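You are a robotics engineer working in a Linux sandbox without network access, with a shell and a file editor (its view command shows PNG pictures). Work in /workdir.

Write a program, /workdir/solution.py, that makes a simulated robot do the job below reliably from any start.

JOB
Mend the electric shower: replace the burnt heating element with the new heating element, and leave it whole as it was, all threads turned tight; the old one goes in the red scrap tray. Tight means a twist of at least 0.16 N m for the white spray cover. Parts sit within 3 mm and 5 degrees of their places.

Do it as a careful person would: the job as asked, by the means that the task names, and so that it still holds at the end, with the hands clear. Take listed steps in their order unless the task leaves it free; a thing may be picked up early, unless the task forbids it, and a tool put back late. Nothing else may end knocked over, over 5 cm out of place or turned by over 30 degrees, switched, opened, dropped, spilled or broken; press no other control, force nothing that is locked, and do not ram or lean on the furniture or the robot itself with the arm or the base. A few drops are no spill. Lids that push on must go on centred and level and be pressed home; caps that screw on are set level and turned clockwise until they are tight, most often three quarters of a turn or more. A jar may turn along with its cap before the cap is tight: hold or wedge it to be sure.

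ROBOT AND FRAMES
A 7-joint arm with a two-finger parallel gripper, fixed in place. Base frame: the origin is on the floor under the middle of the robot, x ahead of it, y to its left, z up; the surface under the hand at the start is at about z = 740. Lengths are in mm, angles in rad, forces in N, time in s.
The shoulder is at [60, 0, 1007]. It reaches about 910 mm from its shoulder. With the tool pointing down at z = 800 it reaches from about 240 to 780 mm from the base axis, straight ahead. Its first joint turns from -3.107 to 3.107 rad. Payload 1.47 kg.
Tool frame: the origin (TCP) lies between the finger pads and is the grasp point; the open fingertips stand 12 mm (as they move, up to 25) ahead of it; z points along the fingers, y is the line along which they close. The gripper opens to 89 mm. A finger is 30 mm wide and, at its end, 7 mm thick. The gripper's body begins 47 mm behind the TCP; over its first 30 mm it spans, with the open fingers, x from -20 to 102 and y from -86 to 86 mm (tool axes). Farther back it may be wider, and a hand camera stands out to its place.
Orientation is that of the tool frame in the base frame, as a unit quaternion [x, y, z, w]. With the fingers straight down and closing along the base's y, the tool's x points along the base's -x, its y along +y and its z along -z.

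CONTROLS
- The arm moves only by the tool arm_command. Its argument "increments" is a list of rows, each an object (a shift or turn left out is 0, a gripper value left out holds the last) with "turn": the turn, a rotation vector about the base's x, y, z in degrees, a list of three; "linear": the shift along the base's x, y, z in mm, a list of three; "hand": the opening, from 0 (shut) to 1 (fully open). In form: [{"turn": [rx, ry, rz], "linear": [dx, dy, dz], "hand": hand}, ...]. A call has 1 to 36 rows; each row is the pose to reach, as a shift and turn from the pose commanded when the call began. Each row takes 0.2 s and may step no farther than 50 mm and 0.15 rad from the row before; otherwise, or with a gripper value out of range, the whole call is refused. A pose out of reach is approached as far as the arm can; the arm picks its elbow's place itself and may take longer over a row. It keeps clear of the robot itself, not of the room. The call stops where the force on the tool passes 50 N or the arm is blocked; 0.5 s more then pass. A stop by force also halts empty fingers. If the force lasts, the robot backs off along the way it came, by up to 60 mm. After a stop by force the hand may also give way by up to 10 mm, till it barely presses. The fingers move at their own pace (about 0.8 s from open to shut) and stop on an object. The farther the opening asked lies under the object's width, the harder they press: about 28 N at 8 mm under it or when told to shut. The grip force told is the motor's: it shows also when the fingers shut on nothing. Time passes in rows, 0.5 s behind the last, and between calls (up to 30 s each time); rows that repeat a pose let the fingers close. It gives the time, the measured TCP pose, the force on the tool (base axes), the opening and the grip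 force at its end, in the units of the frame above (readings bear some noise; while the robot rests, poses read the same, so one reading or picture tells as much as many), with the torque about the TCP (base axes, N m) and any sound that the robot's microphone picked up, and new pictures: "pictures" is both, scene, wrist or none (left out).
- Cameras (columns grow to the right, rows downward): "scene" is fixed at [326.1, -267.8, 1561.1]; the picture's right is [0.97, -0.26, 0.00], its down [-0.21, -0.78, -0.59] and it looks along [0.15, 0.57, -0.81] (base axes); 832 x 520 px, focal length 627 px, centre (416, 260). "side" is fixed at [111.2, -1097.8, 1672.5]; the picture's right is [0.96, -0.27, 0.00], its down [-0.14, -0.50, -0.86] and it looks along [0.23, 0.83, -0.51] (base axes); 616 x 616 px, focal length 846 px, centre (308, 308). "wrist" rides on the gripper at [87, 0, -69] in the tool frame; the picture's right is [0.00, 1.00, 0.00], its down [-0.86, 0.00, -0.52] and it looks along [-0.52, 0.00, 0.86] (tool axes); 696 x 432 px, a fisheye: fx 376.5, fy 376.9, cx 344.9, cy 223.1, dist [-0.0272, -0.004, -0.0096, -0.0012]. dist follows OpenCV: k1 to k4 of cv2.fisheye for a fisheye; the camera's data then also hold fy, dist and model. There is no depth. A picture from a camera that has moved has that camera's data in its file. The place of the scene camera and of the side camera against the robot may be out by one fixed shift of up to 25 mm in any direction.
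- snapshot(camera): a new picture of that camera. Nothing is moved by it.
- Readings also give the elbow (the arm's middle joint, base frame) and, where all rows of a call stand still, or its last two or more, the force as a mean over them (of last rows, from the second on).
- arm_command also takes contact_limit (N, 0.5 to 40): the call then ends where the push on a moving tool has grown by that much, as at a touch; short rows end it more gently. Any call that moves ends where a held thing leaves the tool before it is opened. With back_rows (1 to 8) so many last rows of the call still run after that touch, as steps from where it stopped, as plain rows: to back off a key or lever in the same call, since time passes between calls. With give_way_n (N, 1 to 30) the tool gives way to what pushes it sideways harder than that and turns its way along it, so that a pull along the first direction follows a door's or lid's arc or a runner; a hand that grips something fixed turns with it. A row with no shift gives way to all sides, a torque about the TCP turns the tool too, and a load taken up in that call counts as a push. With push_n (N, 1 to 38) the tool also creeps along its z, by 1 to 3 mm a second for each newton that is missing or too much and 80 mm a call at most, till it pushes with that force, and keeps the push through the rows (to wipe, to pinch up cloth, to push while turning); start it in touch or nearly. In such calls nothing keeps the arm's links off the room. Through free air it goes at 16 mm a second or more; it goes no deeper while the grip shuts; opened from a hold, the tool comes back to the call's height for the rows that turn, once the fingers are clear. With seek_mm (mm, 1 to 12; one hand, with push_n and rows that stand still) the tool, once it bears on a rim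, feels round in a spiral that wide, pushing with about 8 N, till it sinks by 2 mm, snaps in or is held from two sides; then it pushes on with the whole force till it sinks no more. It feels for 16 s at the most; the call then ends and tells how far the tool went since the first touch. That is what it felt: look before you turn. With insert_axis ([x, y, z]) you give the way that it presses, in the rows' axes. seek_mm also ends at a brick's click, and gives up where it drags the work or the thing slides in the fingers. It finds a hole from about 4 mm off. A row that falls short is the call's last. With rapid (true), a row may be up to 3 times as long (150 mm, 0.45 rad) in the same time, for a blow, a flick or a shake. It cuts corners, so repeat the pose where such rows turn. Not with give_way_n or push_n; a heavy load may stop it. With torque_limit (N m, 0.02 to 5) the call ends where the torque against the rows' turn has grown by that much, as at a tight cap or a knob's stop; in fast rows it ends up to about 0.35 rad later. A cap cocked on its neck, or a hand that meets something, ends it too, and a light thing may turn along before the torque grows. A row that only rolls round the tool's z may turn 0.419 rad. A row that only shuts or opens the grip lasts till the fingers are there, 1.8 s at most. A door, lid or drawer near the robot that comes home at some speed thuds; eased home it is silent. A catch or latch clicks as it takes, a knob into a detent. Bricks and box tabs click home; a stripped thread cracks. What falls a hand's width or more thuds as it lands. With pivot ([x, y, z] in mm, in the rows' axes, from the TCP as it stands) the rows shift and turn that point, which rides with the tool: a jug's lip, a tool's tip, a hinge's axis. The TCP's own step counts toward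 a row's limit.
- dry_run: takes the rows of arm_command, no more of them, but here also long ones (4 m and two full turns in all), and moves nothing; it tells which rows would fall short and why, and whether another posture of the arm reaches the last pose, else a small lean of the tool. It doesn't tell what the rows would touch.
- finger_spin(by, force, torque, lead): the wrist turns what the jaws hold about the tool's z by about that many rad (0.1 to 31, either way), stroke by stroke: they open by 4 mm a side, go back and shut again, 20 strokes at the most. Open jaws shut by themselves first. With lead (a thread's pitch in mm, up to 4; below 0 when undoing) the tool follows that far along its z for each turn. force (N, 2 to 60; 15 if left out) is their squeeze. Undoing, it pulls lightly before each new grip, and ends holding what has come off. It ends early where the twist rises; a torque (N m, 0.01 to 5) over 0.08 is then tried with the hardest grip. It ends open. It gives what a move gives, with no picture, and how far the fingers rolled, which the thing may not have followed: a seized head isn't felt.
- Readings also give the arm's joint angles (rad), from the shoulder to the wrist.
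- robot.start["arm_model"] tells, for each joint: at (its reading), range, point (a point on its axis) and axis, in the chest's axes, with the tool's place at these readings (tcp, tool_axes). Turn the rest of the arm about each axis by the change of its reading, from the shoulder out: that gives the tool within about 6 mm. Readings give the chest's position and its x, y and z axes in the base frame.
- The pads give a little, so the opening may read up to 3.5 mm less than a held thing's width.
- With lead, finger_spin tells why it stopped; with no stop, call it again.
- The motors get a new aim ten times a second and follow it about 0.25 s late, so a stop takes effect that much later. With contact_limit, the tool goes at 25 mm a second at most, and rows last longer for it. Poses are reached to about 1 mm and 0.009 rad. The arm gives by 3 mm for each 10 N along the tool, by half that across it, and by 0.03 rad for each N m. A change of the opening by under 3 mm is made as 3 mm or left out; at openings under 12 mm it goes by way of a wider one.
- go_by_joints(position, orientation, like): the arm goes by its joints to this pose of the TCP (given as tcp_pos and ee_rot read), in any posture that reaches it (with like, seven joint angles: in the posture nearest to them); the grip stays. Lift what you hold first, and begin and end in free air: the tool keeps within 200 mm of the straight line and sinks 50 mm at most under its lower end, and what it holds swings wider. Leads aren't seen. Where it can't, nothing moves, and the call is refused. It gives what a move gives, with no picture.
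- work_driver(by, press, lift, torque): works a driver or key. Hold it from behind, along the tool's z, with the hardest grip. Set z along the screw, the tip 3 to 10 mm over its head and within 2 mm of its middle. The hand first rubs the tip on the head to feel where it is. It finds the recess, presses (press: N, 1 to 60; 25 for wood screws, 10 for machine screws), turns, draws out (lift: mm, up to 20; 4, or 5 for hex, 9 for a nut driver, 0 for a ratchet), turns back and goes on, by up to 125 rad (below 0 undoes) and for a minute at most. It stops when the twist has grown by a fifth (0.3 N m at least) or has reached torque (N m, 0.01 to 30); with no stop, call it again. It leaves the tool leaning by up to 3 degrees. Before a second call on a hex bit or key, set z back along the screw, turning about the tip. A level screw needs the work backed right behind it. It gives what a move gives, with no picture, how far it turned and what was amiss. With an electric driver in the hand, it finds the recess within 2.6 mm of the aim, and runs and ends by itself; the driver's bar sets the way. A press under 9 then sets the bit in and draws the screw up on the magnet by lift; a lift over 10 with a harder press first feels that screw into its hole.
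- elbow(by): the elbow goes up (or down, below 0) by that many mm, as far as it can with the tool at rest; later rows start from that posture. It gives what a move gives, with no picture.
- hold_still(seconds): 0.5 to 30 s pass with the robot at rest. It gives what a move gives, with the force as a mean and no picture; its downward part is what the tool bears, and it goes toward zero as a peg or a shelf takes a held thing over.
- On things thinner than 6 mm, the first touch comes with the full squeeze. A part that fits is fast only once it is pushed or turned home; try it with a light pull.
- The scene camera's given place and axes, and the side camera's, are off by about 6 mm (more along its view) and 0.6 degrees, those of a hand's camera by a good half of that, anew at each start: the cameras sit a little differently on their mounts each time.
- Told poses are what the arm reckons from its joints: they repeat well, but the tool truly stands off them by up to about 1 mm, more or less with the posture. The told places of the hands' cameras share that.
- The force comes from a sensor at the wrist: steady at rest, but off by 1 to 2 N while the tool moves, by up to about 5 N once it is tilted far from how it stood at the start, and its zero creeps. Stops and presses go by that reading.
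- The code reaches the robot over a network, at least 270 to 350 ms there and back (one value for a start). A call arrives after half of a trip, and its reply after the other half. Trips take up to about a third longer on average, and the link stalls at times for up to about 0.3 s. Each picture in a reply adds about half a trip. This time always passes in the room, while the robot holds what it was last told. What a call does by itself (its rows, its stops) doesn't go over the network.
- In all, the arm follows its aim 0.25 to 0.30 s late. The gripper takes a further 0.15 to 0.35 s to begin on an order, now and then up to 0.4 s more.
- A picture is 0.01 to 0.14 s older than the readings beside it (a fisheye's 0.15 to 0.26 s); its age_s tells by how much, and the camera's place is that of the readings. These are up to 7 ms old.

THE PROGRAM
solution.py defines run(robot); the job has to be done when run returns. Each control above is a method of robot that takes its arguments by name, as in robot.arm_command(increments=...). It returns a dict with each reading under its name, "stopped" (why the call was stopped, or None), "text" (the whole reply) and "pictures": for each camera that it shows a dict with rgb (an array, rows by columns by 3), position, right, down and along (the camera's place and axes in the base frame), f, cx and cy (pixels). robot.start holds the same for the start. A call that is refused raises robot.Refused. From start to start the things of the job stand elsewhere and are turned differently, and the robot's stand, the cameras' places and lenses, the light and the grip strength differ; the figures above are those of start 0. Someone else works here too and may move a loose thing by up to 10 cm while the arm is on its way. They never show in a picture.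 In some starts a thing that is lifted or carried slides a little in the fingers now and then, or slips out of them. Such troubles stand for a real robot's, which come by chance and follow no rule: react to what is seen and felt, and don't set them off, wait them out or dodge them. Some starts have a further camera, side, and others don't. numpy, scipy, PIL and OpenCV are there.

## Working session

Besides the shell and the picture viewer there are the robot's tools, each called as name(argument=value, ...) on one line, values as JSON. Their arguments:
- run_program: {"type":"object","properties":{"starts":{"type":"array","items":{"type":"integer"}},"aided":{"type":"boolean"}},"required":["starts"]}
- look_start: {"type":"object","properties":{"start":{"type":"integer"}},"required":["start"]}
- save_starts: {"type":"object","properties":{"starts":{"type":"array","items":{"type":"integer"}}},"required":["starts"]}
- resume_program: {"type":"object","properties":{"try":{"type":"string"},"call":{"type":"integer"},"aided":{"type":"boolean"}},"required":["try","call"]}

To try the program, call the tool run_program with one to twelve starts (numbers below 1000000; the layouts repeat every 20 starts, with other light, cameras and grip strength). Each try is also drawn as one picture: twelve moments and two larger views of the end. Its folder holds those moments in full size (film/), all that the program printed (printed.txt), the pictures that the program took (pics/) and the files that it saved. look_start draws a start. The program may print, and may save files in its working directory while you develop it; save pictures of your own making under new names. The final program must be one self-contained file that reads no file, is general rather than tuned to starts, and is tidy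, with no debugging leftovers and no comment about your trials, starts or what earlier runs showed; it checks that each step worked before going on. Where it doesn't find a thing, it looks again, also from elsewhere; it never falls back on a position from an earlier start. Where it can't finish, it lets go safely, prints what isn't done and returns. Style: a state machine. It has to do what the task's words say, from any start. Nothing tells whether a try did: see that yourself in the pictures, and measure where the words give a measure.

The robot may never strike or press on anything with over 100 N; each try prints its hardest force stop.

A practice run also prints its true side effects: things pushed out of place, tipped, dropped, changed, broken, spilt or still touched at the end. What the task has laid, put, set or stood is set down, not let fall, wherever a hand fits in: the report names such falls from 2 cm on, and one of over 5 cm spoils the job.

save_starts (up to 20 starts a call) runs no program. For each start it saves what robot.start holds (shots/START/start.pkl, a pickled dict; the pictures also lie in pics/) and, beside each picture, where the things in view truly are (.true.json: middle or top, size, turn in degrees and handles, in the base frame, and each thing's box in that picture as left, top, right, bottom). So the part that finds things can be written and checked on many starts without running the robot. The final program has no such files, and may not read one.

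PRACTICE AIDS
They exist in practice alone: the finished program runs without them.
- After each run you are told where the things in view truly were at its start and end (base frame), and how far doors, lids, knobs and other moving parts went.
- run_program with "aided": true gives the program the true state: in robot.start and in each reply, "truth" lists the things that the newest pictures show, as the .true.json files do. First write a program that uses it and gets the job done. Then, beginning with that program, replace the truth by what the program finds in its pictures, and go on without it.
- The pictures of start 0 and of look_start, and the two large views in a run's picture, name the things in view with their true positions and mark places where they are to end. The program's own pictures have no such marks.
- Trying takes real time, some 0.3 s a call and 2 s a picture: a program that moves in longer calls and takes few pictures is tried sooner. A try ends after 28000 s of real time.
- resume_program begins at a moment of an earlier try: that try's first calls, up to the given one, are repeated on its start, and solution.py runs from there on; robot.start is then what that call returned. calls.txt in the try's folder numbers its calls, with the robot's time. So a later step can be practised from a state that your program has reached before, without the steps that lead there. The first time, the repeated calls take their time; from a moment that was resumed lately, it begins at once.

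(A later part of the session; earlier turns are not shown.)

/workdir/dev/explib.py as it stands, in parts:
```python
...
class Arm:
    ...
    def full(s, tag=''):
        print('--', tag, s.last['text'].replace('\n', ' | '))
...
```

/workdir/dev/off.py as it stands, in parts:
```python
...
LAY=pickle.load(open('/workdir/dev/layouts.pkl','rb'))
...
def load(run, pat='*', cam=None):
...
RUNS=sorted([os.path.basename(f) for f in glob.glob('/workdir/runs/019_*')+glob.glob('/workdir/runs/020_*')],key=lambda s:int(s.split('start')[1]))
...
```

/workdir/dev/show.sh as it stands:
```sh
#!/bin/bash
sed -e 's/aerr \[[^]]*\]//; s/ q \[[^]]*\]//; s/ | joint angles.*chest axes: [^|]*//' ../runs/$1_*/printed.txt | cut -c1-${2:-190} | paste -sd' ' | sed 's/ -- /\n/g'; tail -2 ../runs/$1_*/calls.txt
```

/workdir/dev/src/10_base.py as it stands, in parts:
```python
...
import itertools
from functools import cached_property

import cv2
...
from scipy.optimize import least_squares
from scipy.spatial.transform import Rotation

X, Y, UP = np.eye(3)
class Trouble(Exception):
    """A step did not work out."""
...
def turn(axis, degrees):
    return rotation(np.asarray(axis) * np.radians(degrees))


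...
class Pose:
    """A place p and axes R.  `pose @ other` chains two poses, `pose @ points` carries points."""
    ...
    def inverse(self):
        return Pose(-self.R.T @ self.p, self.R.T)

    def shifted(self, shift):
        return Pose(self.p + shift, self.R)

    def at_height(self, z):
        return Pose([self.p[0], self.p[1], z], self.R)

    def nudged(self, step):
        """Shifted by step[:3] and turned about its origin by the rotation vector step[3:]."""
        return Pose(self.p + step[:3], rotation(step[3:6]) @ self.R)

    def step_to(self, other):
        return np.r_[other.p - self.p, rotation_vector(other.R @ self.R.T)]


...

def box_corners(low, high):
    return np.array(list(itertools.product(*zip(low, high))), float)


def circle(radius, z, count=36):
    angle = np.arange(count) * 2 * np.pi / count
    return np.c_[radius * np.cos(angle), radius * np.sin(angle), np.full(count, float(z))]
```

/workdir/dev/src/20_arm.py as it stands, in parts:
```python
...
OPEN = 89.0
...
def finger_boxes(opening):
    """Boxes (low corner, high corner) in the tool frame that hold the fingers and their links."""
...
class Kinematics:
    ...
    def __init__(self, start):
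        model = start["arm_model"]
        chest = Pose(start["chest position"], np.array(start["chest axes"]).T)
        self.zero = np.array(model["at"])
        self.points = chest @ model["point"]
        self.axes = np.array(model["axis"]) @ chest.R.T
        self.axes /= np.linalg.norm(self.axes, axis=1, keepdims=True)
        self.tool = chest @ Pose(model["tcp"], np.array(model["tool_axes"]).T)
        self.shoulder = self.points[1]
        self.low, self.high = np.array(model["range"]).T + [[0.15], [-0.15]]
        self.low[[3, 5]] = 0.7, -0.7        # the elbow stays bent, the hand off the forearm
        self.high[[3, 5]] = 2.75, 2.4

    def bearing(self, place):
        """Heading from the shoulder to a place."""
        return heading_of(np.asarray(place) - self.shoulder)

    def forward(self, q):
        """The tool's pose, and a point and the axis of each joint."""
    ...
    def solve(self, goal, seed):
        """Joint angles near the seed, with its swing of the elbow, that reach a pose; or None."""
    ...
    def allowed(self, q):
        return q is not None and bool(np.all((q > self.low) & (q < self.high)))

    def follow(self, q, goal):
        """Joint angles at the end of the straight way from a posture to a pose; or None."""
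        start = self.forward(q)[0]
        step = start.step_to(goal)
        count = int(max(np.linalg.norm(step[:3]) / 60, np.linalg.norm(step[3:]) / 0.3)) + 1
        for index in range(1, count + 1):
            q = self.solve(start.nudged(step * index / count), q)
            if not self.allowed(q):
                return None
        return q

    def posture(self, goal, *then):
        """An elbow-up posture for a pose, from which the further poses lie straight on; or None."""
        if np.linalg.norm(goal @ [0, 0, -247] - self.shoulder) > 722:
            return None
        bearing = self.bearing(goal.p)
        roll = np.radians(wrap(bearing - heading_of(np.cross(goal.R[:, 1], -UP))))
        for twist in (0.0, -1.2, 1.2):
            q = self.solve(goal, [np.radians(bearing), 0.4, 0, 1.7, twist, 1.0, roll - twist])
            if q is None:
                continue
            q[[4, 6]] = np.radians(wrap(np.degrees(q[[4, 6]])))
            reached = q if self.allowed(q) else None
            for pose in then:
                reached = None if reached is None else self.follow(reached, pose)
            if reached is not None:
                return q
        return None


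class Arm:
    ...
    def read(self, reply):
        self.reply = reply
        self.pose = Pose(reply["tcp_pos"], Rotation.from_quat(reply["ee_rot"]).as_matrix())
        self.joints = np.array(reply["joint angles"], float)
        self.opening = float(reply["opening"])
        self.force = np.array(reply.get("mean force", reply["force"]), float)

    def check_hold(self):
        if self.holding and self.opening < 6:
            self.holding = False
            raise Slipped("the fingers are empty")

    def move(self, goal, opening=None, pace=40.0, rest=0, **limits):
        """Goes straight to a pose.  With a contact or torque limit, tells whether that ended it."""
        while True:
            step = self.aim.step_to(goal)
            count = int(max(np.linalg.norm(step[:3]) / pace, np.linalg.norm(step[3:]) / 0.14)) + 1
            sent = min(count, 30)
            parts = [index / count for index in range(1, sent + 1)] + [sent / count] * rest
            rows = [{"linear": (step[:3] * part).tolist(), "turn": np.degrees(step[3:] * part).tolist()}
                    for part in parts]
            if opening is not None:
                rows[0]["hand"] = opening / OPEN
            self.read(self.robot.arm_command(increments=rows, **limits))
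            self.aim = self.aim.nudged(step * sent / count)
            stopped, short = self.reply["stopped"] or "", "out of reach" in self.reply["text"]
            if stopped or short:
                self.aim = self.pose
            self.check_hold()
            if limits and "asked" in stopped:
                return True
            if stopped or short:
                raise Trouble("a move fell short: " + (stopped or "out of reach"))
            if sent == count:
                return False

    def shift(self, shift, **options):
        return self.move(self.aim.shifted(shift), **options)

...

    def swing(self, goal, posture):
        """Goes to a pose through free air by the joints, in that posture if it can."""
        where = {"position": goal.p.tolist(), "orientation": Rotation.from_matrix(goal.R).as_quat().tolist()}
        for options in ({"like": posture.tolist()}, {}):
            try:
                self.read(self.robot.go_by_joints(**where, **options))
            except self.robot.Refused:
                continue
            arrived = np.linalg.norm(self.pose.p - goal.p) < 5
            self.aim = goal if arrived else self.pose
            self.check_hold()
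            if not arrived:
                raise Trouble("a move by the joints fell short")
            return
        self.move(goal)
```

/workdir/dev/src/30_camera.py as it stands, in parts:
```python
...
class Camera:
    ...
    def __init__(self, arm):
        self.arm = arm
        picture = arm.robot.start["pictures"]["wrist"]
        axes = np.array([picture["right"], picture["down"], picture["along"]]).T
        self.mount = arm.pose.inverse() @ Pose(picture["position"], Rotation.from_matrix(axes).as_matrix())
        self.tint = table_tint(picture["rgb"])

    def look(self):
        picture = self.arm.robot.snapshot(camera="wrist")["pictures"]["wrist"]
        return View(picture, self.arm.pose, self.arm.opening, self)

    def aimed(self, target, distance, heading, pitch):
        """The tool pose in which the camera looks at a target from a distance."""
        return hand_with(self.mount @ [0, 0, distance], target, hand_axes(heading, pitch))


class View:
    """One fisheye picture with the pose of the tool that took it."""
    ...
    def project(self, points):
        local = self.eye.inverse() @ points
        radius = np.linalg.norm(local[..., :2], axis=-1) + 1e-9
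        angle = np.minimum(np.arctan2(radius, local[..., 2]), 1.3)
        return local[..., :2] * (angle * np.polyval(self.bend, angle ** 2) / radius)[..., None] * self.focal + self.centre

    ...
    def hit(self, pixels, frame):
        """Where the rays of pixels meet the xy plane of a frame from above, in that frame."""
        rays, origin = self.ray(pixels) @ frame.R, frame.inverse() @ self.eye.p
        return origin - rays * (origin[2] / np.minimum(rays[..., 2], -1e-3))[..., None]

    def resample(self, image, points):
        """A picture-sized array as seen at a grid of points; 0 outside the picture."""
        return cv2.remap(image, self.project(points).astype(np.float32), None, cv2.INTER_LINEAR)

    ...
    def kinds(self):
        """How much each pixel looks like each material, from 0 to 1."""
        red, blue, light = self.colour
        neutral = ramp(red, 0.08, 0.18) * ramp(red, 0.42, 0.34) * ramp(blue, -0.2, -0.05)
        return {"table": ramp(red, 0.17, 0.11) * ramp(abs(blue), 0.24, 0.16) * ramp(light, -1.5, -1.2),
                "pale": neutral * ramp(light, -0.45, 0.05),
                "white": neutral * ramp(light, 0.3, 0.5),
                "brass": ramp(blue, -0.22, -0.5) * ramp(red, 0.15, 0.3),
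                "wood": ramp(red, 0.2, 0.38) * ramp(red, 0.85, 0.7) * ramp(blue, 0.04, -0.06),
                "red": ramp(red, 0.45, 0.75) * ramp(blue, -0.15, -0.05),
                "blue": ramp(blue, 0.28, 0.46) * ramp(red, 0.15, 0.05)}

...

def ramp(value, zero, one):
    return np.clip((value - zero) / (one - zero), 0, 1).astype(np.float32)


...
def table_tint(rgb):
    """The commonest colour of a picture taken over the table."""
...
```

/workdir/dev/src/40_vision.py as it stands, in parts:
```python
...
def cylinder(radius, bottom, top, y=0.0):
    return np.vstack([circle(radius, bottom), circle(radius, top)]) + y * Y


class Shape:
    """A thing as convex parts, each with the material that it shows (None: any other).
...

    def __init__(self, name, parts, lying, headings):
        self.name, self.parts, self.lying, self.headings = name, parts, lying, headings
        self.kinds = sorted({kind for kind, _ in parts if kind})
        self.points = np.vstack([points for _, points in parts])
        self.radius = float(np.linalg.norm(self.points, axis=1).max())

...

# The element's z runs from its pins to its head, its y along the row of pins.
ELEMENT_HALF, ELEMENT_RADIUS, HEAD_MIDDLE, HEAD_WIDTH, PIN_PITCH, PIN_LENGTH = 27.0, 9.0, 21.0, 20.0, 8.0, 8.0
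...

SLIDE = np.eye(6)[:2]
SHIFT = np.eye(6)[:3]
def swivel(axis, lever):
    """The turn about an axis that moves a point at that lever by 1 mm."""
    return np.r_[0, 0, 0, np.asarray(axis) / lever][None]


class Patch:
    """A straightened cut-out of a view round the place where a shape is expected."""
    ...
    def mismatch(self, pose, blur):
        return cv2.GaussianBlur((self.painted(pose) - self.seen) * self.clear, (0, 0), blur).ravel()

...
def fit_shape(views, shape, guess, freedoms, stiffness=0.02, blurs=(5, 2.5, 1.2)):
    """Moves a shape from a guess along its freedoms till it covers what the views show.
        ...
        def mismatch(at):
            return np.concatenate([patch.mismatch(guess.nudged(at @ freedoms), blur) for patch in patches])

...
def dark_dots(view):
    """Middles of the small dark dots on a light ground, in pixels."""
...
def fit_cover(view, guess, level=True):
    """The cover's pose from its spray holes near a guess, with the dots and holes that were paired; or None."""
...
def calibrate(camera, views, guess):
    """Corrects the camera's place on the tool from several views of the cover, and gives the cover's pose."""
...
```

```bash
cd /workdir/dev; ./show.sh 017 210 | head -70; cat e3.py | tail -25
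```

```text
-- SHORT t: 440.9 | tcp_pos: [565.7, 249.8, 924.8] | ee_rot: [1.0, 0.001, -0.001, 0.001] | force: [-0.1, 0.1, 0.1] | wrist_torque: [-0.01, -0.02, 0.02] | opening: 74.8 | grasp_force: 0.1
touch t 444.8 p [570.4 249.9 894.1] err [0. 0. 0.]  F [-1.0, -0.2, 1.0] T [-0.01, -0.05, 0.01] op 0.0 gf 21.0 STOP stopped in row 1: the force on the tool changed by as much as was asked; the commanded pose      ([570.0, 250.0, 841.0], -89.0, 0, [810.0, 872.0])
push 10 t 447.4 p [570.6 250.  894. ] err [0. 0. 0.]  F [-2.43, -0.84, 8.41] T [-0.02, 0.05, -0.01] op 0.0 gf 21.9 STOP None  [0.   0.23 0.11]
push 20 t 449.4 p [570.6 249.8 894. ] err [0. 0. 0.]  F [-2.68, -1.41, 17.71] T [-0.04, -0.04, 0.01] op 0.0 gf 21.7 STOP None  [0.34 0.23 0.11]
push 30 t 451.5 p [570.7 249.8 894. ] err [0. 0. 0.]  F [-2.39, -1.32, 27.46] T [0.02, -0.12, -0.01] op 0.0 gf 22.1 STOP None  [0.34 0.34 0.11]
push 3 t 453.6 p [569.1 248.8 894.1] err [0. 0. 0.]  F [2.76, 1.03, 8.96] T [0.11, -0.06, 0.0] op 0.0 gf 22.2 STOP None  [0.11 1.03 0.23]
touch t 457.8 p [570.5 251.1 894.1] err [0. 0. 0.]  F [-0.9, -0.3, 0.6] T [0.0, -0.07, 0.01] op 0.0 gf 20.9 STOP stopped in row 1: the force on the tool changed by as much as was asked; the commanded pose no
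own t 459.3 p [570.4 251.  894.2] err [1.25 0.56 4.1 ]  F [1.21, 0.78, 4.71] T [0.04, -0.07, 0.01] op 0.0 gf 22.2 STOP None 
SHORT t: 460.8 | tcp_pos: [570.3, 251.0, 894.1] | ee_rot: [1.0, 0.002, 0.006, -0.002] | force: [1.2, 0.7, 9.8] | mean force: [1.04, 0.76, 9.87] | wrist_torque: [0.05, 0.08, 0.02] | opening: 0.0 | grasp_force
own t 460.8 p [570.3 251.  894.1] err [0. 0. 0.]  F [1.04, 0.76, 9.87] T [0.05, 0.08, 0.02] op 0.0 gf 21.7 STOP None 
own t 462.3 p [570.2 250.9 894.2] err [-0.1 -0.1  0.1]  F [2.06, 1.56, 14.46] T [0.05, 0.06, 0.01] op 0.0 gf 22.2 STOP None 
own t 463.7 p [570.1 250.8 894.2] err [-0.2 -0.2  0.1]  F [1.25, 1.24, 19.64] T [0.04, 0.17, 0.0] op 0.0 gf 21.9 STOP None 
own t 465.2 p [570.  250.8 894.2] err [-0.3 -0.2  0.1]  F [0.98, 0.06, 24.75] T [0.01, 0.24, 0.03] op 0.0 gf 22.1 STOP None 
own t 466.6 p [570.1 250.7 894. ] err [-0.2 -0.3 -0.1]  F [2.49, 1.1, 29.09] T [0.04, 0.27, 0.03] op 0.0 gf 22.1 STOP None 
back t 468.1 p [570.5 250.9 893.9] err [0. 0. 0.]  F [0.28, -0.01, 1.04] T [0.05, 0.0, 0.01] op 0.0 gf 20.7 STOP None      ([401.0, 249.0, 787.0], 130.0, 0, [740.0, 835.0])
touch t 475.3 p [400.7 248.9 835.6] err [-0.3 -0.1  0.6]  F [-0.4, -0.4, 0.0] T [0.07, -0.08, 0.01] op 69.9 gf 0.0 STOP None 
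grip t 478.8 p [401.5 249.2 841.3] err [0.5 0.2 2.3]  F [-0.37, -0.49, 2.22] T [0.3, 0.07, 0.08] op 39.7 gf 27.6 STOP None      ([401.0, 249.0, 787.0], 129.0, 0, [740.0, 835.0])     ([400.0, 249.0, 931.0], 129.0, 0, [883.0, 978.0])
 t 484.3 p [572.3 252.1 984.1] err [0.3 0.1 0.1]  F [-0.3, -0.14, -0.99] T [0.04, -0.11, 0.01] op 39.2 gf 26.8 STOP None      ([571.0, 252.0, 930.0], 126.0, 0, [882.0, 978.0])
 t 488.5 p [571.9 252.5 924.5] err [-0.1  0.5  0.5]  F [-0.66, -0.33, -1.47] T [0.07, -0.08, 0.02] op 39.2 gf 26.9 STOP None      ([572.0, 252.0, 870.0], 126.0, 0, [823.0, 918.0])
touch t 490.8 p [570.6 249.9 909.4] err [0. 0. 0.]  F [-3.8, -3.6, 0.6] T [-0.06, 0.05, 0.0] op 39.7 gf 27.1 STOP stopped in row 1: the force on the tool changed by as much as was asked; the commanded pose n     ([570.0, 250.0, 856.0], 126.0, 0, [808.0, 903.0])
seek t: 508.7 | tcp_pos: [570.1, 249.9, 909.3] | ee_rot: [1.0, -0.002, 0.012, 0.001] | force: [-5.9, -2.2, 10.3] | mean force: [-0.06, -1.06, 6.22] | wrist_torque: [-0.22, -0.02, 0.04] | opening: 39.2 | gras     ([570.0, 250.0, 856.0], 125.0, 0, [808.0, 903.0])
280 508.7 s arm_command
281 509.0 s snapshot
    R=down(0,35)
    print(R)
    joints(a,k,[527,59,900],R,best(k,[527,59,900],R)); a.say()
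    a.go([515,59,810]); a.say(); a.snap('tray0')
    a.go([515,59,760],contact_limit=3,hold=2); a.full('touch'); a.say()
    a.go(hand=40,hold=2); a.say(); a.go(a.cp+[0,0,120]); o=a.snap('tray1'); print(o['truth'])
    al=np.radians(55); hd=np.radians(-12); h=np.array([np.cos(hd),np.sin(hd),0]); up=np.array([0,0,1.])
    R=frame(np.sin(al)*h-np.cos(al)*up, np.cos(al)*h+np.sin(al)*up)
    head=np.array([434,400,740.])-21*h
    p=head+[0,0,1.5]-R@[-15,0,25.7]
    a.go([400,200,980]); a.say()
    joints(a,k,p+[0,0,150],R,best(k,p+[0,0,150],R)); a.say()
    a.go(p+[0,0,40],hand=36,hold=2); a.say(); a.snap('p0')
    a.go(p+[0,0,12],hold=2); a.say(); a.snap('p1')
    a.go(p-[0,0,8],contact_limit=3,hold=2); a.full(); a.say('table'); print('planned',p)
    a.go(a.cp+[0,0,2],hold=2); a.say(); o=a.snap('p2'); print(o['truth'])
    a.go(hand=0,hold=2); a.say('grip'); o=a.snap('p3'); print(o['truth'])
    a.go(a.cp+[0,0,30],hold=2); a.say('lift'); o=a.snap('p4'); print(o['truth'])
    a.go(a.cp+[0,0,170],hold=2); a.say('lift'); o=a.snap('p5'); print(o['truth'])
    b=np.radians(35); R=frame([np.sin(b),0,-np.cos(b)],[-np.cos(b),0,-np.sin(b)])
    p=np.array([570,250,819.])-R@[19.1,0,60.4]
    joints(a,k,p+[0,0,90],R,best(k,p+[0,0,90],R)); a.say(); o=a.snap('i0'); print(o['truth'])
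    a.go(p+[0,0,25],hold=2); a.say(); o=a.snap('i1'); print(o['truth'])
    a.go(p+[0,0,6],hold=2); a.say(); o=a.snap('i2'); print(o['truth'])
    o=a.snap('i2s','scene'); print(o['truth'])
```

```bash
cd /workdir/dev; python3 - <<'EOF'
import re
p='src/10_base.py'; s=open(p).read()
s=s.replace("from functools import cached_property\n","from functools import cached_property, lru_cache\n")
s=s.replace("from scipy.spatial.transform import Rotation\n","from scipy.spatial import ConvexHull\nfrom scipy.spatial.transform import Rotation\n")
s=s.replace('''def box_corners(low, high):''','''def straight_way(start, goal, pace=40.0):
    """Poses from a start (left out) to a goal, at most `pace` mm and 8 degrees apart."""
    step = start.step_to(goal)
    count = int(max(np.linalg.norm(step[:3]) / pace, np.linalg.norm(step[3:]) / 0.14)) + 1
    return [start.nudged(step * index / count) for index in range(1, count + 1)]


def box_corners(low, high):''')
open(p,'w').write(s)

p='src/20_arm.py'; s=open(p).read()
s=s.replace("self.high[[3, 5]] = 2.75, 2.4","self.high[[3, 5]] = 2.95, 2.4")
a=s.index('    def follow(self, q, goal):'); b=s.index('    def posture(self')
s=s[:a]+'''    def follow(self, q, *goals):
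        """Joint angles at the end of the straight ways from a posture through some poses; or None."""
        for goal in goals:
            for pose in straight_way(self.forward(q)[0], goal, pace=80.0):
                q = self.solve(pose, q)
                if not self.allowed(q):
                    return None
        return q

'''+s[b:]
s=s.replace('''            reached = q if self.allowed(q) else None
            for pose in then:
                reached = None if reached is None else self.follow(reached, pose)
            if reached is not None:
                return q
''','''            if self.allowed(q) and self.follow(q, *then) is not None:
                return q
''')
a=s.index('    def move(self, goal'); b=s.index('    def shift(self')
s=s[:a]+'''    def trace(self, poses, opening=None, **limits):
        """Goes through poses, one a row.  With a contact or torque limit, tells whether that ended it."""
        for first in range(0, len(poses), 20):
            part = poses[first:first + 20]
            rows = [{"linear": step[:3].tolist(), "turn": np.degrees(step[3:]).tolist()}
                    for step in map(self.aim.step_to, part)]
            if opening is not None:
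                rows[0]["hand"] = opening / OPEN
            self.read(self.robot.arm_command(increments=rows, **limits))
            stopped, short = self.reply["stopped"] or "", "out of reach" in self.reply["text"]
            self.aim = self.pose if stopped or short else part[-1]
            self.check_hold()
            if limits and "asked" in stopped:
                return True
            if stopped or short:
                raise Trouble("a move fell short: " + (stopped or "out of reach"))
        return False

    def move(self, goal, pace=40.0, rest=0, **options):
        return self.trace(straight_way(self.aim, goal, pace) + [goal] * rest, **options)

'''+s[b:]
s=s[:s.index('    def swing(self')].rstrip()+"\n"
open(p,'w').write(s)

p='src/30_camera.py'; s=open(p).read()
a=s.index('        picture = arm.robot.start'); b=s.index('    def aimed(')
s=s[:a]+'''        picture = arm.robot.start["pictures"]["wrist"]
        self.told_mount = self.mount = arm.kinematics.tool.inverse() @ told_eye(picture)
        self.tint = table_tint(picture["rgb"])

    def look(self):
        picture = self.arm.robot.snapshot(camera="wrist")["pictures"]["wrist"]
        return View(picture, told_eye(picture) @ self.told_mount.inverse(), self.arm.opening, self)

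'''+s[b:]
s=s.replace('''def ramp(value''','''def told_eye(picture):
    axes = np.array([picture["right"], picture["down"], picture["along"]]).T
    return Pose(picture["position"], Rotation.from_matrix(axes).as_matrix())


def ramp(value''')
open(p,'w').write(s)
EOF
python3 - <<'EOF'
import pickle,numpy as np,json,glob
from scipy.spatial.transform import Rotation as R
for s in (0,3,7):
    st=pickle.load(open(f'/workdir/shots/{s}/start.pkl','rb')); m=st['arm_model']; A=np.array(st['chest axes']).T
    T=A@np.array(m['tool_axes']).T; p=A@m['tcp']+st['chest position']
    pic=st['pictures']['wrist']; E=np.array([pic['right'],pic['down'],pic['along']]).T
    print(p,st['tcp_pos'],(T.T@(pic['position']-p)).round(2),(T.T@E).round(4).tolist())
EOF
```

```text
[ 370.477    384.92592 1101.4    ] [370.4, 385.0, 1101.3] [ 86.33   0.55 -69.33] [[-0.0001, -0.8569, -0.5156], [1.0, 0.0004, -0.0009], [0.001, -0.5156, 0.8569]]
[ 390.2066   32.722  1124.9   ] [390.1, 32.8, 1125.0] [ 86.19  -0.36 -69.52] [[-0.0011, -0.8558, -0.5172], [1.0, -0.0015, 0.0003], [-0.0011, -0.5172, 0.8558]]
[ 476.14814  240.50478 1159.7    ] [476.2, 240.6, 1159.5] [ 8.762e+01  6.000e-02 -6.914e+01] [[0.0009, -0.8559, -0.5171], [1.0, 0.0006, 0.0006], [-0.0003, -0.5171, 0.8559]]
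```

```bash
cd /workdir/dev; cat > k3.py <<'EOF'
from off import *
for r in RUNS[:4]:
    V=load(r); M=np.array([V[0].camera.mount.step_to(v.hand.inverse()@told_eye(v.d['pic']))*[1,1,1,57.3,57.3,57.3] for v in V]); print(r,V[0].camera.mount.p,M.mean(0),M.std(0),np.abs(M).max(0))
EOF
python3 k3.py
```

```text
020_start0 [ 86.2    0.39 -69.5 ] [ 0.74 -0.53  0.45 -0.02 -0.19 -0.  ] [0.52 0.71 0.36 0.07 0.08 0.09] [1.3  1.95 1.41 0.12 0.31 0.15]
020_start1 [ 86.56  -0.66 -69.27] [-0.16  1.08 -0.39 -0.19  0.04 -0.02] [0.52 0.65 0.46 0.07 0.12 0.08] [1.3  2.   1.18 0.37 0.31 0.18]
020_start2 [ 87.    0.9 -69.4] [-0.3  -1.36  0.02 -0.05  0.01  0.02] [0.48 0.72 0.34 0.06 0.06 0.05] [1.35 3.04 0.72 0.17 0.09 0.12]
019_start3 [ 86.1   -0.54 -69.4 ] [0.66 0.96 0.1  0.12 0.04 0.03] [0.43 0.59 0.22 0.06 0.08 0.07] [1.27 1.7  0.52 0.21 0.18 0.17]
```

```bash
cd /workdir/dev; cat > k4.py <<'EOF'
from off import *
for r in RUNS:
    s=int(r.split('start')[1]); V=load(r); L=LAY[s]; c=np.array(L['white spray cover']['centre'])
    cam=V[0].camera; told=cam.mount
    g=fit_cover(V[3],Pose(np.r_[c[:2],879]))[0]
    P=calibrate(cam,[v for v in V if v.name.endswith('cal')],g)
    S=[]
    for v in V:
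        f=fit_cover(v,P)
        if f and len(f[1])>30:
            pose,px,h=f
            if pose.R[:,0]@P.R[:,0]<0: h=h*[-1,-1,1]
            S.append((v,px,h))
    for mode in range(2):
        if mode:
            for v in V: v.hand=told_eye(v.d['pic'])@told.inverse()
        def err(x):
            cam.mount=told.nudged(x[4:10]); C=P.nudged(np.r_[x[:3],0,0,x[3]])
            return np.concatenate([(v.project(C@h)-px).ravel() for v,px,h in S]+[x[4:7]/10,x[7:10]/.02])
        f=least_squares(err,np.zeros(10),loss='soft_l1',f_scale=.5,x_scale='jac'); e=err(f.x)
        print(s,mode,len(S),'rms',round(e.std(),2),'P',P.p+f.x[:3]-np.r_[c[:2],0],'fix',f.x[4:10]*[1,1,1,57.3,57.3,57.3])
V=load(RUNS[2])
for v in V: print(v.name,v.hand.p,v.d['q'],v.hand.step_to(told_eye(v.d['pic'])@Pose([86.6,0,-69.2],V[0].camera.mount.R).inverse())*[1,1,1,57.3,57.3,57.3])
EOF
python3 k4.py
```

```text
0 0 10 rms 0.3 P [  0.09  -0.52 878.8 ] fix [-4.21  0.47  3.5  -0.66  0.01  0.2 ]
0 1 10 rms 0.4 P [  0.38  -0.02 878.57] fix [-4.77  1.05  3.33 -0.58  0.19  0.22]
1 0 9 rms 0.54 P [  0.66   0.35 879.63] fix [-3.29  1.71 -0.03 -0.08 -0.06 -0.14]
1 1 9 rms 0.29 P [  0.89  -0.78 879.36] fix [-3.11  1.14  0.59  0.09 -0.2  -0.1 ]
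2 0 9 rms 0.31 P [  0.13  -0.11 879.55] fix [ 2.11 -0.8  -1.65 -0.06  0.23  0.46]
2 1 9 rms 0.62 P [ -0.3    0.52 879.52] fix [ 2.55 -0.01 -1.43 -0.13  0.11  0.54]
3 0 8 rms 0.28 P [ -0.25  -0.17 878.7 ] fix [-2.27  2.07  2.67 -0.24  0.02 -0.3 ]
3 1 8 rms 0.33 P [  0.52  -0.35 878.75] fix [-2.83  1.07  2.57 -0.31  0.05 -0.68]
4 0 10 rms 0.72 P [  0.36  -0.02 879.44] fix [-2.8   0.71  0.51 -0.4   0.09  0.09]
4 1 10 rms 0.51 P [ -0.56   0.35 879.66] fix [-2.56  1.47 -0.12 -0.33  0.29  0.09]
5 0 11 rms 0.35 P [  0.29  -0.06 879.31] fix [-2.42 -5.19 -4.92  0.    0.05 -0.22]
5 1 11 rms 0.3 P [  0.91  -0.3  879.3 ] fix [-3.08 -5.36 -4.79  0.05 -0.   -0.19]
7 0 10 rms 0.39 P [ -0.09  -0.07 879.51] fix [-3.28 -0.77 -4.38  0.36  0.27 -0.  ]
7 1 10 rms 0.23 P [ -1.07  -0.22 879.82] fix [-2.54 -1.61 -4.69  0.06  0.34 -0.1 ]
8 0 12 rms 0.36 P [  0.15  -1.   877.84] fix [ 5.4  -4.36  2.53  0.54  0.07 -0.39]
8 1 12 rms 0.31 P [ -0.17  -0.14 877.96] fix [ 5.46 -3.62  2.3   0.39  0.05 -0.34]
9 0 11 rms 0.28 P [  0.1   -0.12 879.37] fix [ 0.12 -0.62  1.28  0.01 -0.31 -0.25]
9 1 11 rms 0.27 P [  0.82  -0.57 879.35] fix [ 0.03 -1.2   1.48 -0.04 -0.39 -0.15]
10 0 11 rms 0.41 P [ -0.05  -1.11 878.14] fix [-2.33 -2.17  4.04  0.15 -0.21  0.33]
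10 1 11 rms 0.32 P [  0.52  -0.25 879.1 ] fix [-3.03 -1.61  3.44  0.02 -0.14  0.24]
12 0 8 rms 0.29 P [ -0.55   0.09 878.65] fix [ 0.61  2.05 -1.92  0.59  0.03  0.31]
12 1 8 rms 0.33 P [ -0.4   -0.28 878.4 ] fix [ 0.56  0.92 -1.63  0.32 -0.13  0.2 ]
13 0 10 rms 0.38 P [ -0.08  -0.07 879.06] fix [-3.14 -1.44  2.67 -0.11 -0.22  0.37]
13 1 10 rms 0.35 P [ -0.73   0.21 878.61] fix [-2.17 -0.78  3.24 -0.   -0.28  0.42]
15 0 12 rms 0.41 P [ -0.1    0.1  878.97] fix [ 1.04 -1.01  1.32  0.1  -0.22  0.  ]
15 1 12 rms 0.27 P [  0.65  -0.2  878.96] fix [ 0.4  -0.4   1.06  0.27 -0.18  0.1 ]
16 0 13 rms 0.39 P [  0.29  -0.27 880.12] fix [-4.17 -4.5   0.89  0.24 -0.04 -0.58]
16 1 13 rms 0.39 P [  0.57   0.59 880.16] fix [-4.69 -3.71  0.32  0.37  0.13 -0.48]
000_sweep [ 469.8 -254.9 1135.1] [-0.54 -0.38 -0.01  2.15 -0.    0.84  0.  ] [-0.88  0.73  0.25 -0.17  0.   -0.08]
001_sweep [ 537.1   68.9 1135.8] [-0.15 -0.4   0.24  2.15  0.15  0.84 -0.11] [-0.52  0.2   0.2   0.05  0.08  0.05]
002_sweep [ 399.8  341.8 1135.4] [ 0.2  -0.45  0.48  2.14  0.33  0.87 -0.24] [-0.4   0.83  0.13 -0.05  0.08 -0.01]
003_mid [ 535.4  233.8 1045.3] [-0.01 -0.21  0.45  2.23  0.17  0.56 -0.13] [-0.38  0.96  0.4   0.   -0.06 -0.09]
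004_cal [541.6 237.2 949.7] [-0.03 -0.01  0.49  2.27  0.01  0.45 -0.01] [-0.01  0.64  0.45 -0.03 -0.   -0.09]
005_cal [561.2 246.5 939. ] [ 0.05  0.35  0.47  1.71 -0.17  1.12  0.12] [-0.61  0.56 -0.03 -0.11  0.03 -0.03]
006_cal [575.2 241.3 939.1] [-0.18  0.45  0.74  1.66 -0.33  1.16 -1.55] [-0.57  1.01  0.19  0.01  0.03 -0.04]
007_cal [568.2 259.7 939.1] [ 0.47  0.36  0.    1.66 -0.    1.12  1.77] [-0.35  0.3  -0.41 -0.05  0.1   0.04]
008_cal [570.1 248.1 947.5] [ 0.53  0.29 -0.1   1.75  0.09  1.03  2.55] [-0.42  0.57  0.21 -0.05  0.04  0.01]
009_cal [568.  249.7 947.8] [ 0.41  0.28  0.07  1.76 -0.07  1.03 -2.56] [-0.43  0.84  0.18  0.    0.07 -0.07]
010_cal [524.2 227.9 924.8] [ 0.61 -0.02 -0.14  2.62  0.03 -0.25 -0.03] [-0.91  1.6  -0.14 -0.17 -0.02  0.01]
011_map [ 413.8  392.7 1035.9] [ 0.42 -0.2   0.4   2.25  0.15  0.54 -0.11] [-0.43  0.74  0.   -0.02  0.01 -0.07]
012_map [ 402.7   73.2 1035.1] [ 0.13 -0.88  0.07  2.75  0.1   0.73 -0.07] [-0.27  0.66  0.62 -0.02 -0.09 -0.08]
013_map [ 519.8  377.5 1035.6] [ 0.29  0.04  0.4   2.01 -0.02  0.55  0.02] [-0.13  0.47  0.19 -0.08 -0.03 -0.04]
014_el [433.8 277.1 913.6] [ 0.38 -0.19  0.31  2.67  0.27  0.08 -0.2 ] [-0.19  0.95  0.37  0.03 -0.03 -0.08]
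```

```bash
cd /workdir/dev; python3 - <<'EOF'
p='src/30_camera.py'; s=open(p).read()
a=s.index('        picture = arm.robot.start'); b=s.index('    def aimed(')
s=s[:a]+'''        picture = arm.robot.start["pictures"]["wrist"]
        axes = np.array([picture["right"], picture["down"], picture["along"]]).T
        self.mount = arm.pose.inverse() @ Pose(picture["position"], Rotation.from_matrix(axes).as_matrix())
        self.tint = table_tint(picture["rgb"])

    def look(self):
        picture = self.arm.robot.snapshot(camera="wrist")["pictures"]["wrist"]
        return View(picture, self.arm.pose, self.arm.opening, self)

'''+s[b:]
a=s.index('def told_eye'); b=s.index('def ramp(')
s=s[:a]+s[b:]
s=s.replace('''                "blue": ramp(blue, 0.28, 0.46) * ramp(red, 0.15, 0.05)}''','''                "blue": ramp(blue, 0.28, 0.46) * ramp(red, 0.15, 0.05),
                "sooty": ramp(red, 0.1, 0.2) * ramp(red, 0.75, 0.55) * ramp(light, 0.0, -0.3)}''')
open(p,'w').write(s)

p='src/40_vision.py'; s=open(p).read()
a=s.index('# The element\'s z runs'); b=s.index('SLIDE = np.eye')
s=s[:a]+'''# An element's z runs from its pins to its head, its y along the row of pins.
ELEMENT_HALF, ELEMENT_RADIUS, PIN_ROW = 27.0, 9.0, (-8.0, 0.0, 8.0)
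HEAD, COLLAR = box_corners([-7, -10, 15], [7, 10, 27]), box_corners([-7, -13, -19], [7, 13, -14])
PINS = [("brass", cylinder(1.5, -ELEMENT_HALF, -19, y)) for y in PIN_ROW]
NEW_ELEMENT, BURNT_ELEMENT = (
    Shape(name, [(kind, HEAD), (kind, cylinder(8.3, -14, 15)), (kind, COLLAR)] + PINS,
          Pose(ELEMENT_RADIUS * UP, turn(Y, -90)), range(0, 360, 15))
    for name, kind in (("new heating element", "pale"), ("burnt heating element", "sooty")))
PLUG = Shape("pins", [(kind, points + 23 * UP) for kind, points in PINS + [(None, COLLAR)]])
CUP_RADIUS, CUP_HEIGHT = 25.0, 62.0
CUP = Shape("blue cup", [("blue", cylinder(CUP_RADIUS, -CUP_HEIGHT / 2, CUP_HEIGHT / 2))], Pose(CUP_HEIGHT / 2 * UP))
# The cover's origin lies in the plane of its outer ring of spray holes.
COVER_RADIUS, COVER_SKIRT, KNOB_RADIUS, KNOB_TOP = 56.5, 77.0, 20.0, 18.0
COVER = Shape("spray cover", [(None, cylinder(COVER_RADIUS, -COVER_SKIRT, -5)), ("white", cylinder(52, -1, 0)),
                              (None, cylinder(KNOB_RADIUS, 2, KNOB_TOP))], Pose(COVER_SKIRT * UP))
TRAY = Shape("scrap tray", [("red", box_corners([-64, -44, -14], [64, 44, 14]))], Pose(14 * UP), range(0, 180, 10))
BOARD = Shape("element board", [("wood", box_corners([-65, -25, -9], [65, 25, 9]))], Pose(9 * UP), range(0, 180, 10))
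# The shower's origin lies on its axis at the height of the table; its pipe points along its x.
SOCKET_TOP, ELEMENT_SEAT, CUP_SEAT, COVER_SEAT = 79.0, 98.0, 101.0, 139.0
BASE = [("wood", box_corners([-65, -85, 0], [105, 85, 16])), ("wood", box_corners([-18, -75, 16], [18, 75, 43]))]
SHOWER = Shape("shower", BASE + [(None, cylinder(COVER_RADIUS, 35, COVER_SEAT))], headings=range(0, 360, 6))
SHOWER_BODY = Shape("shower body", BASE + [(None, cylinder(COVER_RADIUS, 16, SOCKET_TOP)),
                                           (None, box_corners([0, -15, 16], [115, 15, 62]))])

'''+s[b:]
s=s.replace("def __init__(self, name, parts, lying, headings):","def __init__(self, name, parts, lying=Pose(0 * UP), headings=(0,)):")
s+='''

def measure(views, shape, guess):
    """The pose of a thing that rests near a guess, or None if the views don't show it there."""
    if shape is COVER:
        found = fit_cover(views[-1], guess)
        return found and found[0]
    freedoms = SLIDE if len(shape.headings) == 1 else np.vstack([SLIDE, swivel(UP, shape.radius)])
    pose, agreement = fit_shape(views, shape, guess, freedoms)
    return pose if agreement > (0.5 if "brass" in shape.kinds else 0.7) else None


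# ---------------------------------------------------------------- pins and socket

def find_pins(view, element):
    """The middle of the tips of the held element's pins, near those of an expected pose; or None."""
    expected = element @ Pose(-23 * UP)
    patch = Patch(view, PLUG, expected.p)
    guesses = [expected.shifted(patch.axes @ [across, down, 0]) for across in (-2, 0, 2) for down in range(-12, 13, 2)]
    guess = min(guesses, key=lambda pose: np.square(patch.mismatch(pose, 2.0)).sum())
    pose, agreement = fit_shape([view], PLUG, guess, SHIFT, blurs=(2.5, 1.5))
    return pose @ (-4 * UP) if agreement > 0.4 else None


def find_socket(view, socket):
    """The pose of the socket's top from its three holes, near an expected pose; or None."""
    dots = view.hit(dark_dots(view), socket)
    dots = dots[(np.abs(dots[:, 0]) < 6) & (np.abs(dots[:, 1]) < 13)]
    rows = [np.array(row) for row in itertools.combinations(dots[dots[:, 1].argsort()], 3)]
    misses = [np.abs(row - row.mean(0) - np.outer(PIN_ROW, Y)).max() for row in rows]
    if not rows or min(misses) > 1.2:
        return None
    return socket @ Pose(rows[int(np.argmin(misses))].mean(0))
'''
open(p,'w').write(s)
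EOF
cat > src/50_plan.py <<'EOF'


# ---------------------------------------------------------------- what stands on the table

class Solid:
    """The upright prism under a convex part."""

    def __init__(self, points):
        self.sides, self.top = ConvexHull(points[:, :2]).equations, points[:, 2].max()

    def gaps(self, points):
        return np.maximum((points[..., :2] @ self.sides[:, :2].T + self.sides[:, 2]).max(-1), points[..., 2] - self.top)


class Bench:
    """The table, the known things on it, and the patches that no picture showed bare."""

    CELL, CORNER, CELLS = 4.0, np.array([100.0, -950.0]), (225, 475)
    TALL, LEAN = 272.0, 0.2     # whatever is unknown counts as a leaflet that tall, leaning back by that slope

    def __init__(self, height):
        self.height = height
        self.poses, self.solids = {}, {}
        self.table = np.ones(self.CELLS, bool)
        self.gap_to_unknown = np.zeros(self.CELLS)

    def put(self, shape, pose):
        self.poses[shape] = pose
        self.solids[shape] = [Solid(pose @ points) for _, points in shape.parts]

    def take(self, shape):
        self.poses.pop(shape, None)
        self.solids.pop(shape, None)

    def surface(self, corner=CORNER, cells=CELLS, cell=CELL):
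        """A grid of points on the table."""
        level = corner + np.moveaxis(np.indices(cells), 0, 2) * cell
        return np.dstack([level, np.full(cells, self.height)])

    def lookup(self, chart, points):
        cells = np.clip(((points[..., :2] - self.CORNER) / self.CELL).round().astype(int), 0, np.array(self.CELLS) - 1)
        return chart[cells[..., 0], cells[..., 1]]

    def gaps(self, points, skip=()):
        """How far points are from the known things."""
        gaps = [solid.gaps(points) for shape, solids in self.solids.items() if shape not in skip for solid in solids]
        return np.min(gaps + [np.full(points.shape[:-1], 1e3)], axis=0)

    def chart(self, views):
        grid = self.surface()
        bare = np.max([view.resample(view.kinds["table"] * view.clear, grid) for view in views], axis=0) > 0.6
        patches, _ = ndimage.label(ndimage.binary_opening(bare | (self.gaps(grid) < 14), iterations=3))
        self.table = patches == np.bincount(patches[patches > 0]).argmax()
        self.table |= ~ndimage.binary_opening(~self.table, np.ones((9, 9)), border_value=1)
        unknown = ~self.table
        unknown[:int(np.median(self.table.argmax(0)[self.table.any(0)])) + 6] = False      # before the front edge
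        self.gap_to_unknown = ndimage.distance_transform_edt(~unknown) * self.CELL

    def clearance(self, points, skip=()):
        """The least gap between points and all that stands on the table."""
        above = points[:, 2] - self.height
        unknown = np.maximum(self.lookup(self.gap_to_unknown, points - np.outer(above, self.LEAN * X)), above - self.TALL)
        return float(np.minimum(unknown, self.gaps(points, skip)).min())

    def spots(self, near, room):
        """Free places on the table, the best first: with so much room round them, and near a place."""
        grid = self.surface()[::5, ::5].reshape(-1, 3)
        free = np.minimum(self.lookup(ndimage.distance_transform_edt(self.table) * self.CELL, grid), self.gaps(grid))
        merit = np.minimum(free, room) - 0.2 * np.linalg.norm(grid - near, axis=1)
        return [grid[index] for index in np.argsort(-merit)[:400] if free[index] > 0.55 * room]


# ---------------------------------------------------------------- getting about

def box_surface(low, high, spacing):
    edges = [np.linspace(a, b, int((b - a) / spacing) + 2) for a, b in zip(low, high)]
    points = np.array(list(itertools.product(*edges)))
    return points[np.any((points == low) | (points == high), axis=1)]


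HAND_BODY = np.vstack([box_surface([-20, -86, -77], [102, 86, -47], 24), box_surface([62, -25, -95], [112, 25, -47], 24),
                       box_surface([-75, -30, -135], [-35, 30, -85], 24)]
                      + [circle(52, z, 12) for z in range(-290, -79, 35)])


@lru_cache(maxsize=None)
def finger_points(opening):
    return np.vstack([box_surface(low, high, 9) for low, high in finger_boxes(opening)])


class Pilot:
    """Takes the hand, and what it holds, from place to place without meeting anything."""

    MARGIN = 14.0

    def __init__(self, arm, camera, bench):
        self.arm, self.camera, self.bench, self.kinematics = arm, camera, bench, arm.kinematics
        self.load = np.zeros((0, 3))

    def clearance(self, pose):
        points = pose @ np.vstack([HAND_BODY, finger_points(round(self.arm.opening)), self.load])
        return min(self.bench.clearance(points), points[:, 2].min() - self.bench.height)

    def can_work(self, pose, opening, skip=(), margin=4.0):
        """Whether the hand fits into a pose down among things."""
        body = pose @ HAND_BODY
        return (min(self.bench.clearance(body), body[:, 2].min() - self.bench.height) >= 9
                and self.bench.clearance(pose @ finger_points(opening), skip) >= margin)

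    def ways(self, goal, then):
        """Ways to a pose, the lowest first: straight, or as the joints would go if the wrist has to turn over."""
        kinematics, start = self.kinematics, self.arm.aim
        posture = kinematics.posture(goal, *then)
        heights = np.arange(min(start.p[2], goal.p[2]), self.bench.height + 420, 20)
        for by_joints, height in itertools.product((False, True), heights):
            first, last = start.at_height(max(height, start.p[2])), goal.at_height(max(height, goal.p[2]))
            if not by_joints:
                way = [first] + straight_way(first, last)
            else:
                ends = kinematics.follow(self.arm.joints, first), posture if posture is None else kinematics.follow(posture, last)
                if ends[0] is None or ends[1] is None:
                    continue
                way = [first] + kinematics.joint_way(*ends)[1:-1] + [last]
            if all(self.clearance(pose) >= self.MARGIN for pose in way) and (
                    by_joints or kinematics.follow(self.arm.joints, first, last, goal, *then) is not None):
                yield way

    def travel(self, goal, *then):
        """Goes to a pose, in a posture from which the further poses lie straight on."""
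        way = next(self.ways(goal, then), None)
        if way is None:
            raise Trouble("there is no free way for the hand")
        corners = [self.arm.aim] + way + [goal]
        self.arm.trace([pose for a, b in zip(corners, corners[1:]) if np.abs(a.step_to(b)).max() > 1e-3
                        for pose in straight_way(a, b)] + [goal])

    def viewpoint(self, target, distance, side=0.0, pitch=31.0):
        """A free pose for a look at a target, as near as may be to one asked; or None."""
        for extra, swing, tip in itertools.product((0, 60, 140), (0, 40, -40, 90, -90), (0, -16, 16, -31, 30)):
            pose = self.camera.aimed(target, distance + extra, self.kinematics.bearing(target) + side + swing, pitch + tip)
            if self.clearance(pose) >= self.MARGIN and self.kinematics.posture(pose) is not None:
                return pose
        return None

    def look_at(self, target, distance, side=0.0, pitch=31.0):
        """A view of a target from above; `side` is the camera's heading, counted from the arm's."""
        pose = self.viewpoint(target, distance, side, pitch)
        if pose is None:
            raise Trouble("a place cannot be looked at")
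        self.travel(pose)
        return self.camera.look()
EOF
python3 - <<'EOF'
p='/workdir/dev/src/20_arm.py'; s=open(p).read()
s=s.replace('''    def posture(self''','''    def joint_way(self, first, last):
        """The tool's poses as the joints go evenly from one posture to another."""
        return [self.forward(q)[0] for q in np.linspace(first, last, int(np.abs(last - first).max() / 0.1) + 2)]

    def posture(self''')
open(p,'w').write(s)
EOF
```

```text
(no output)
```

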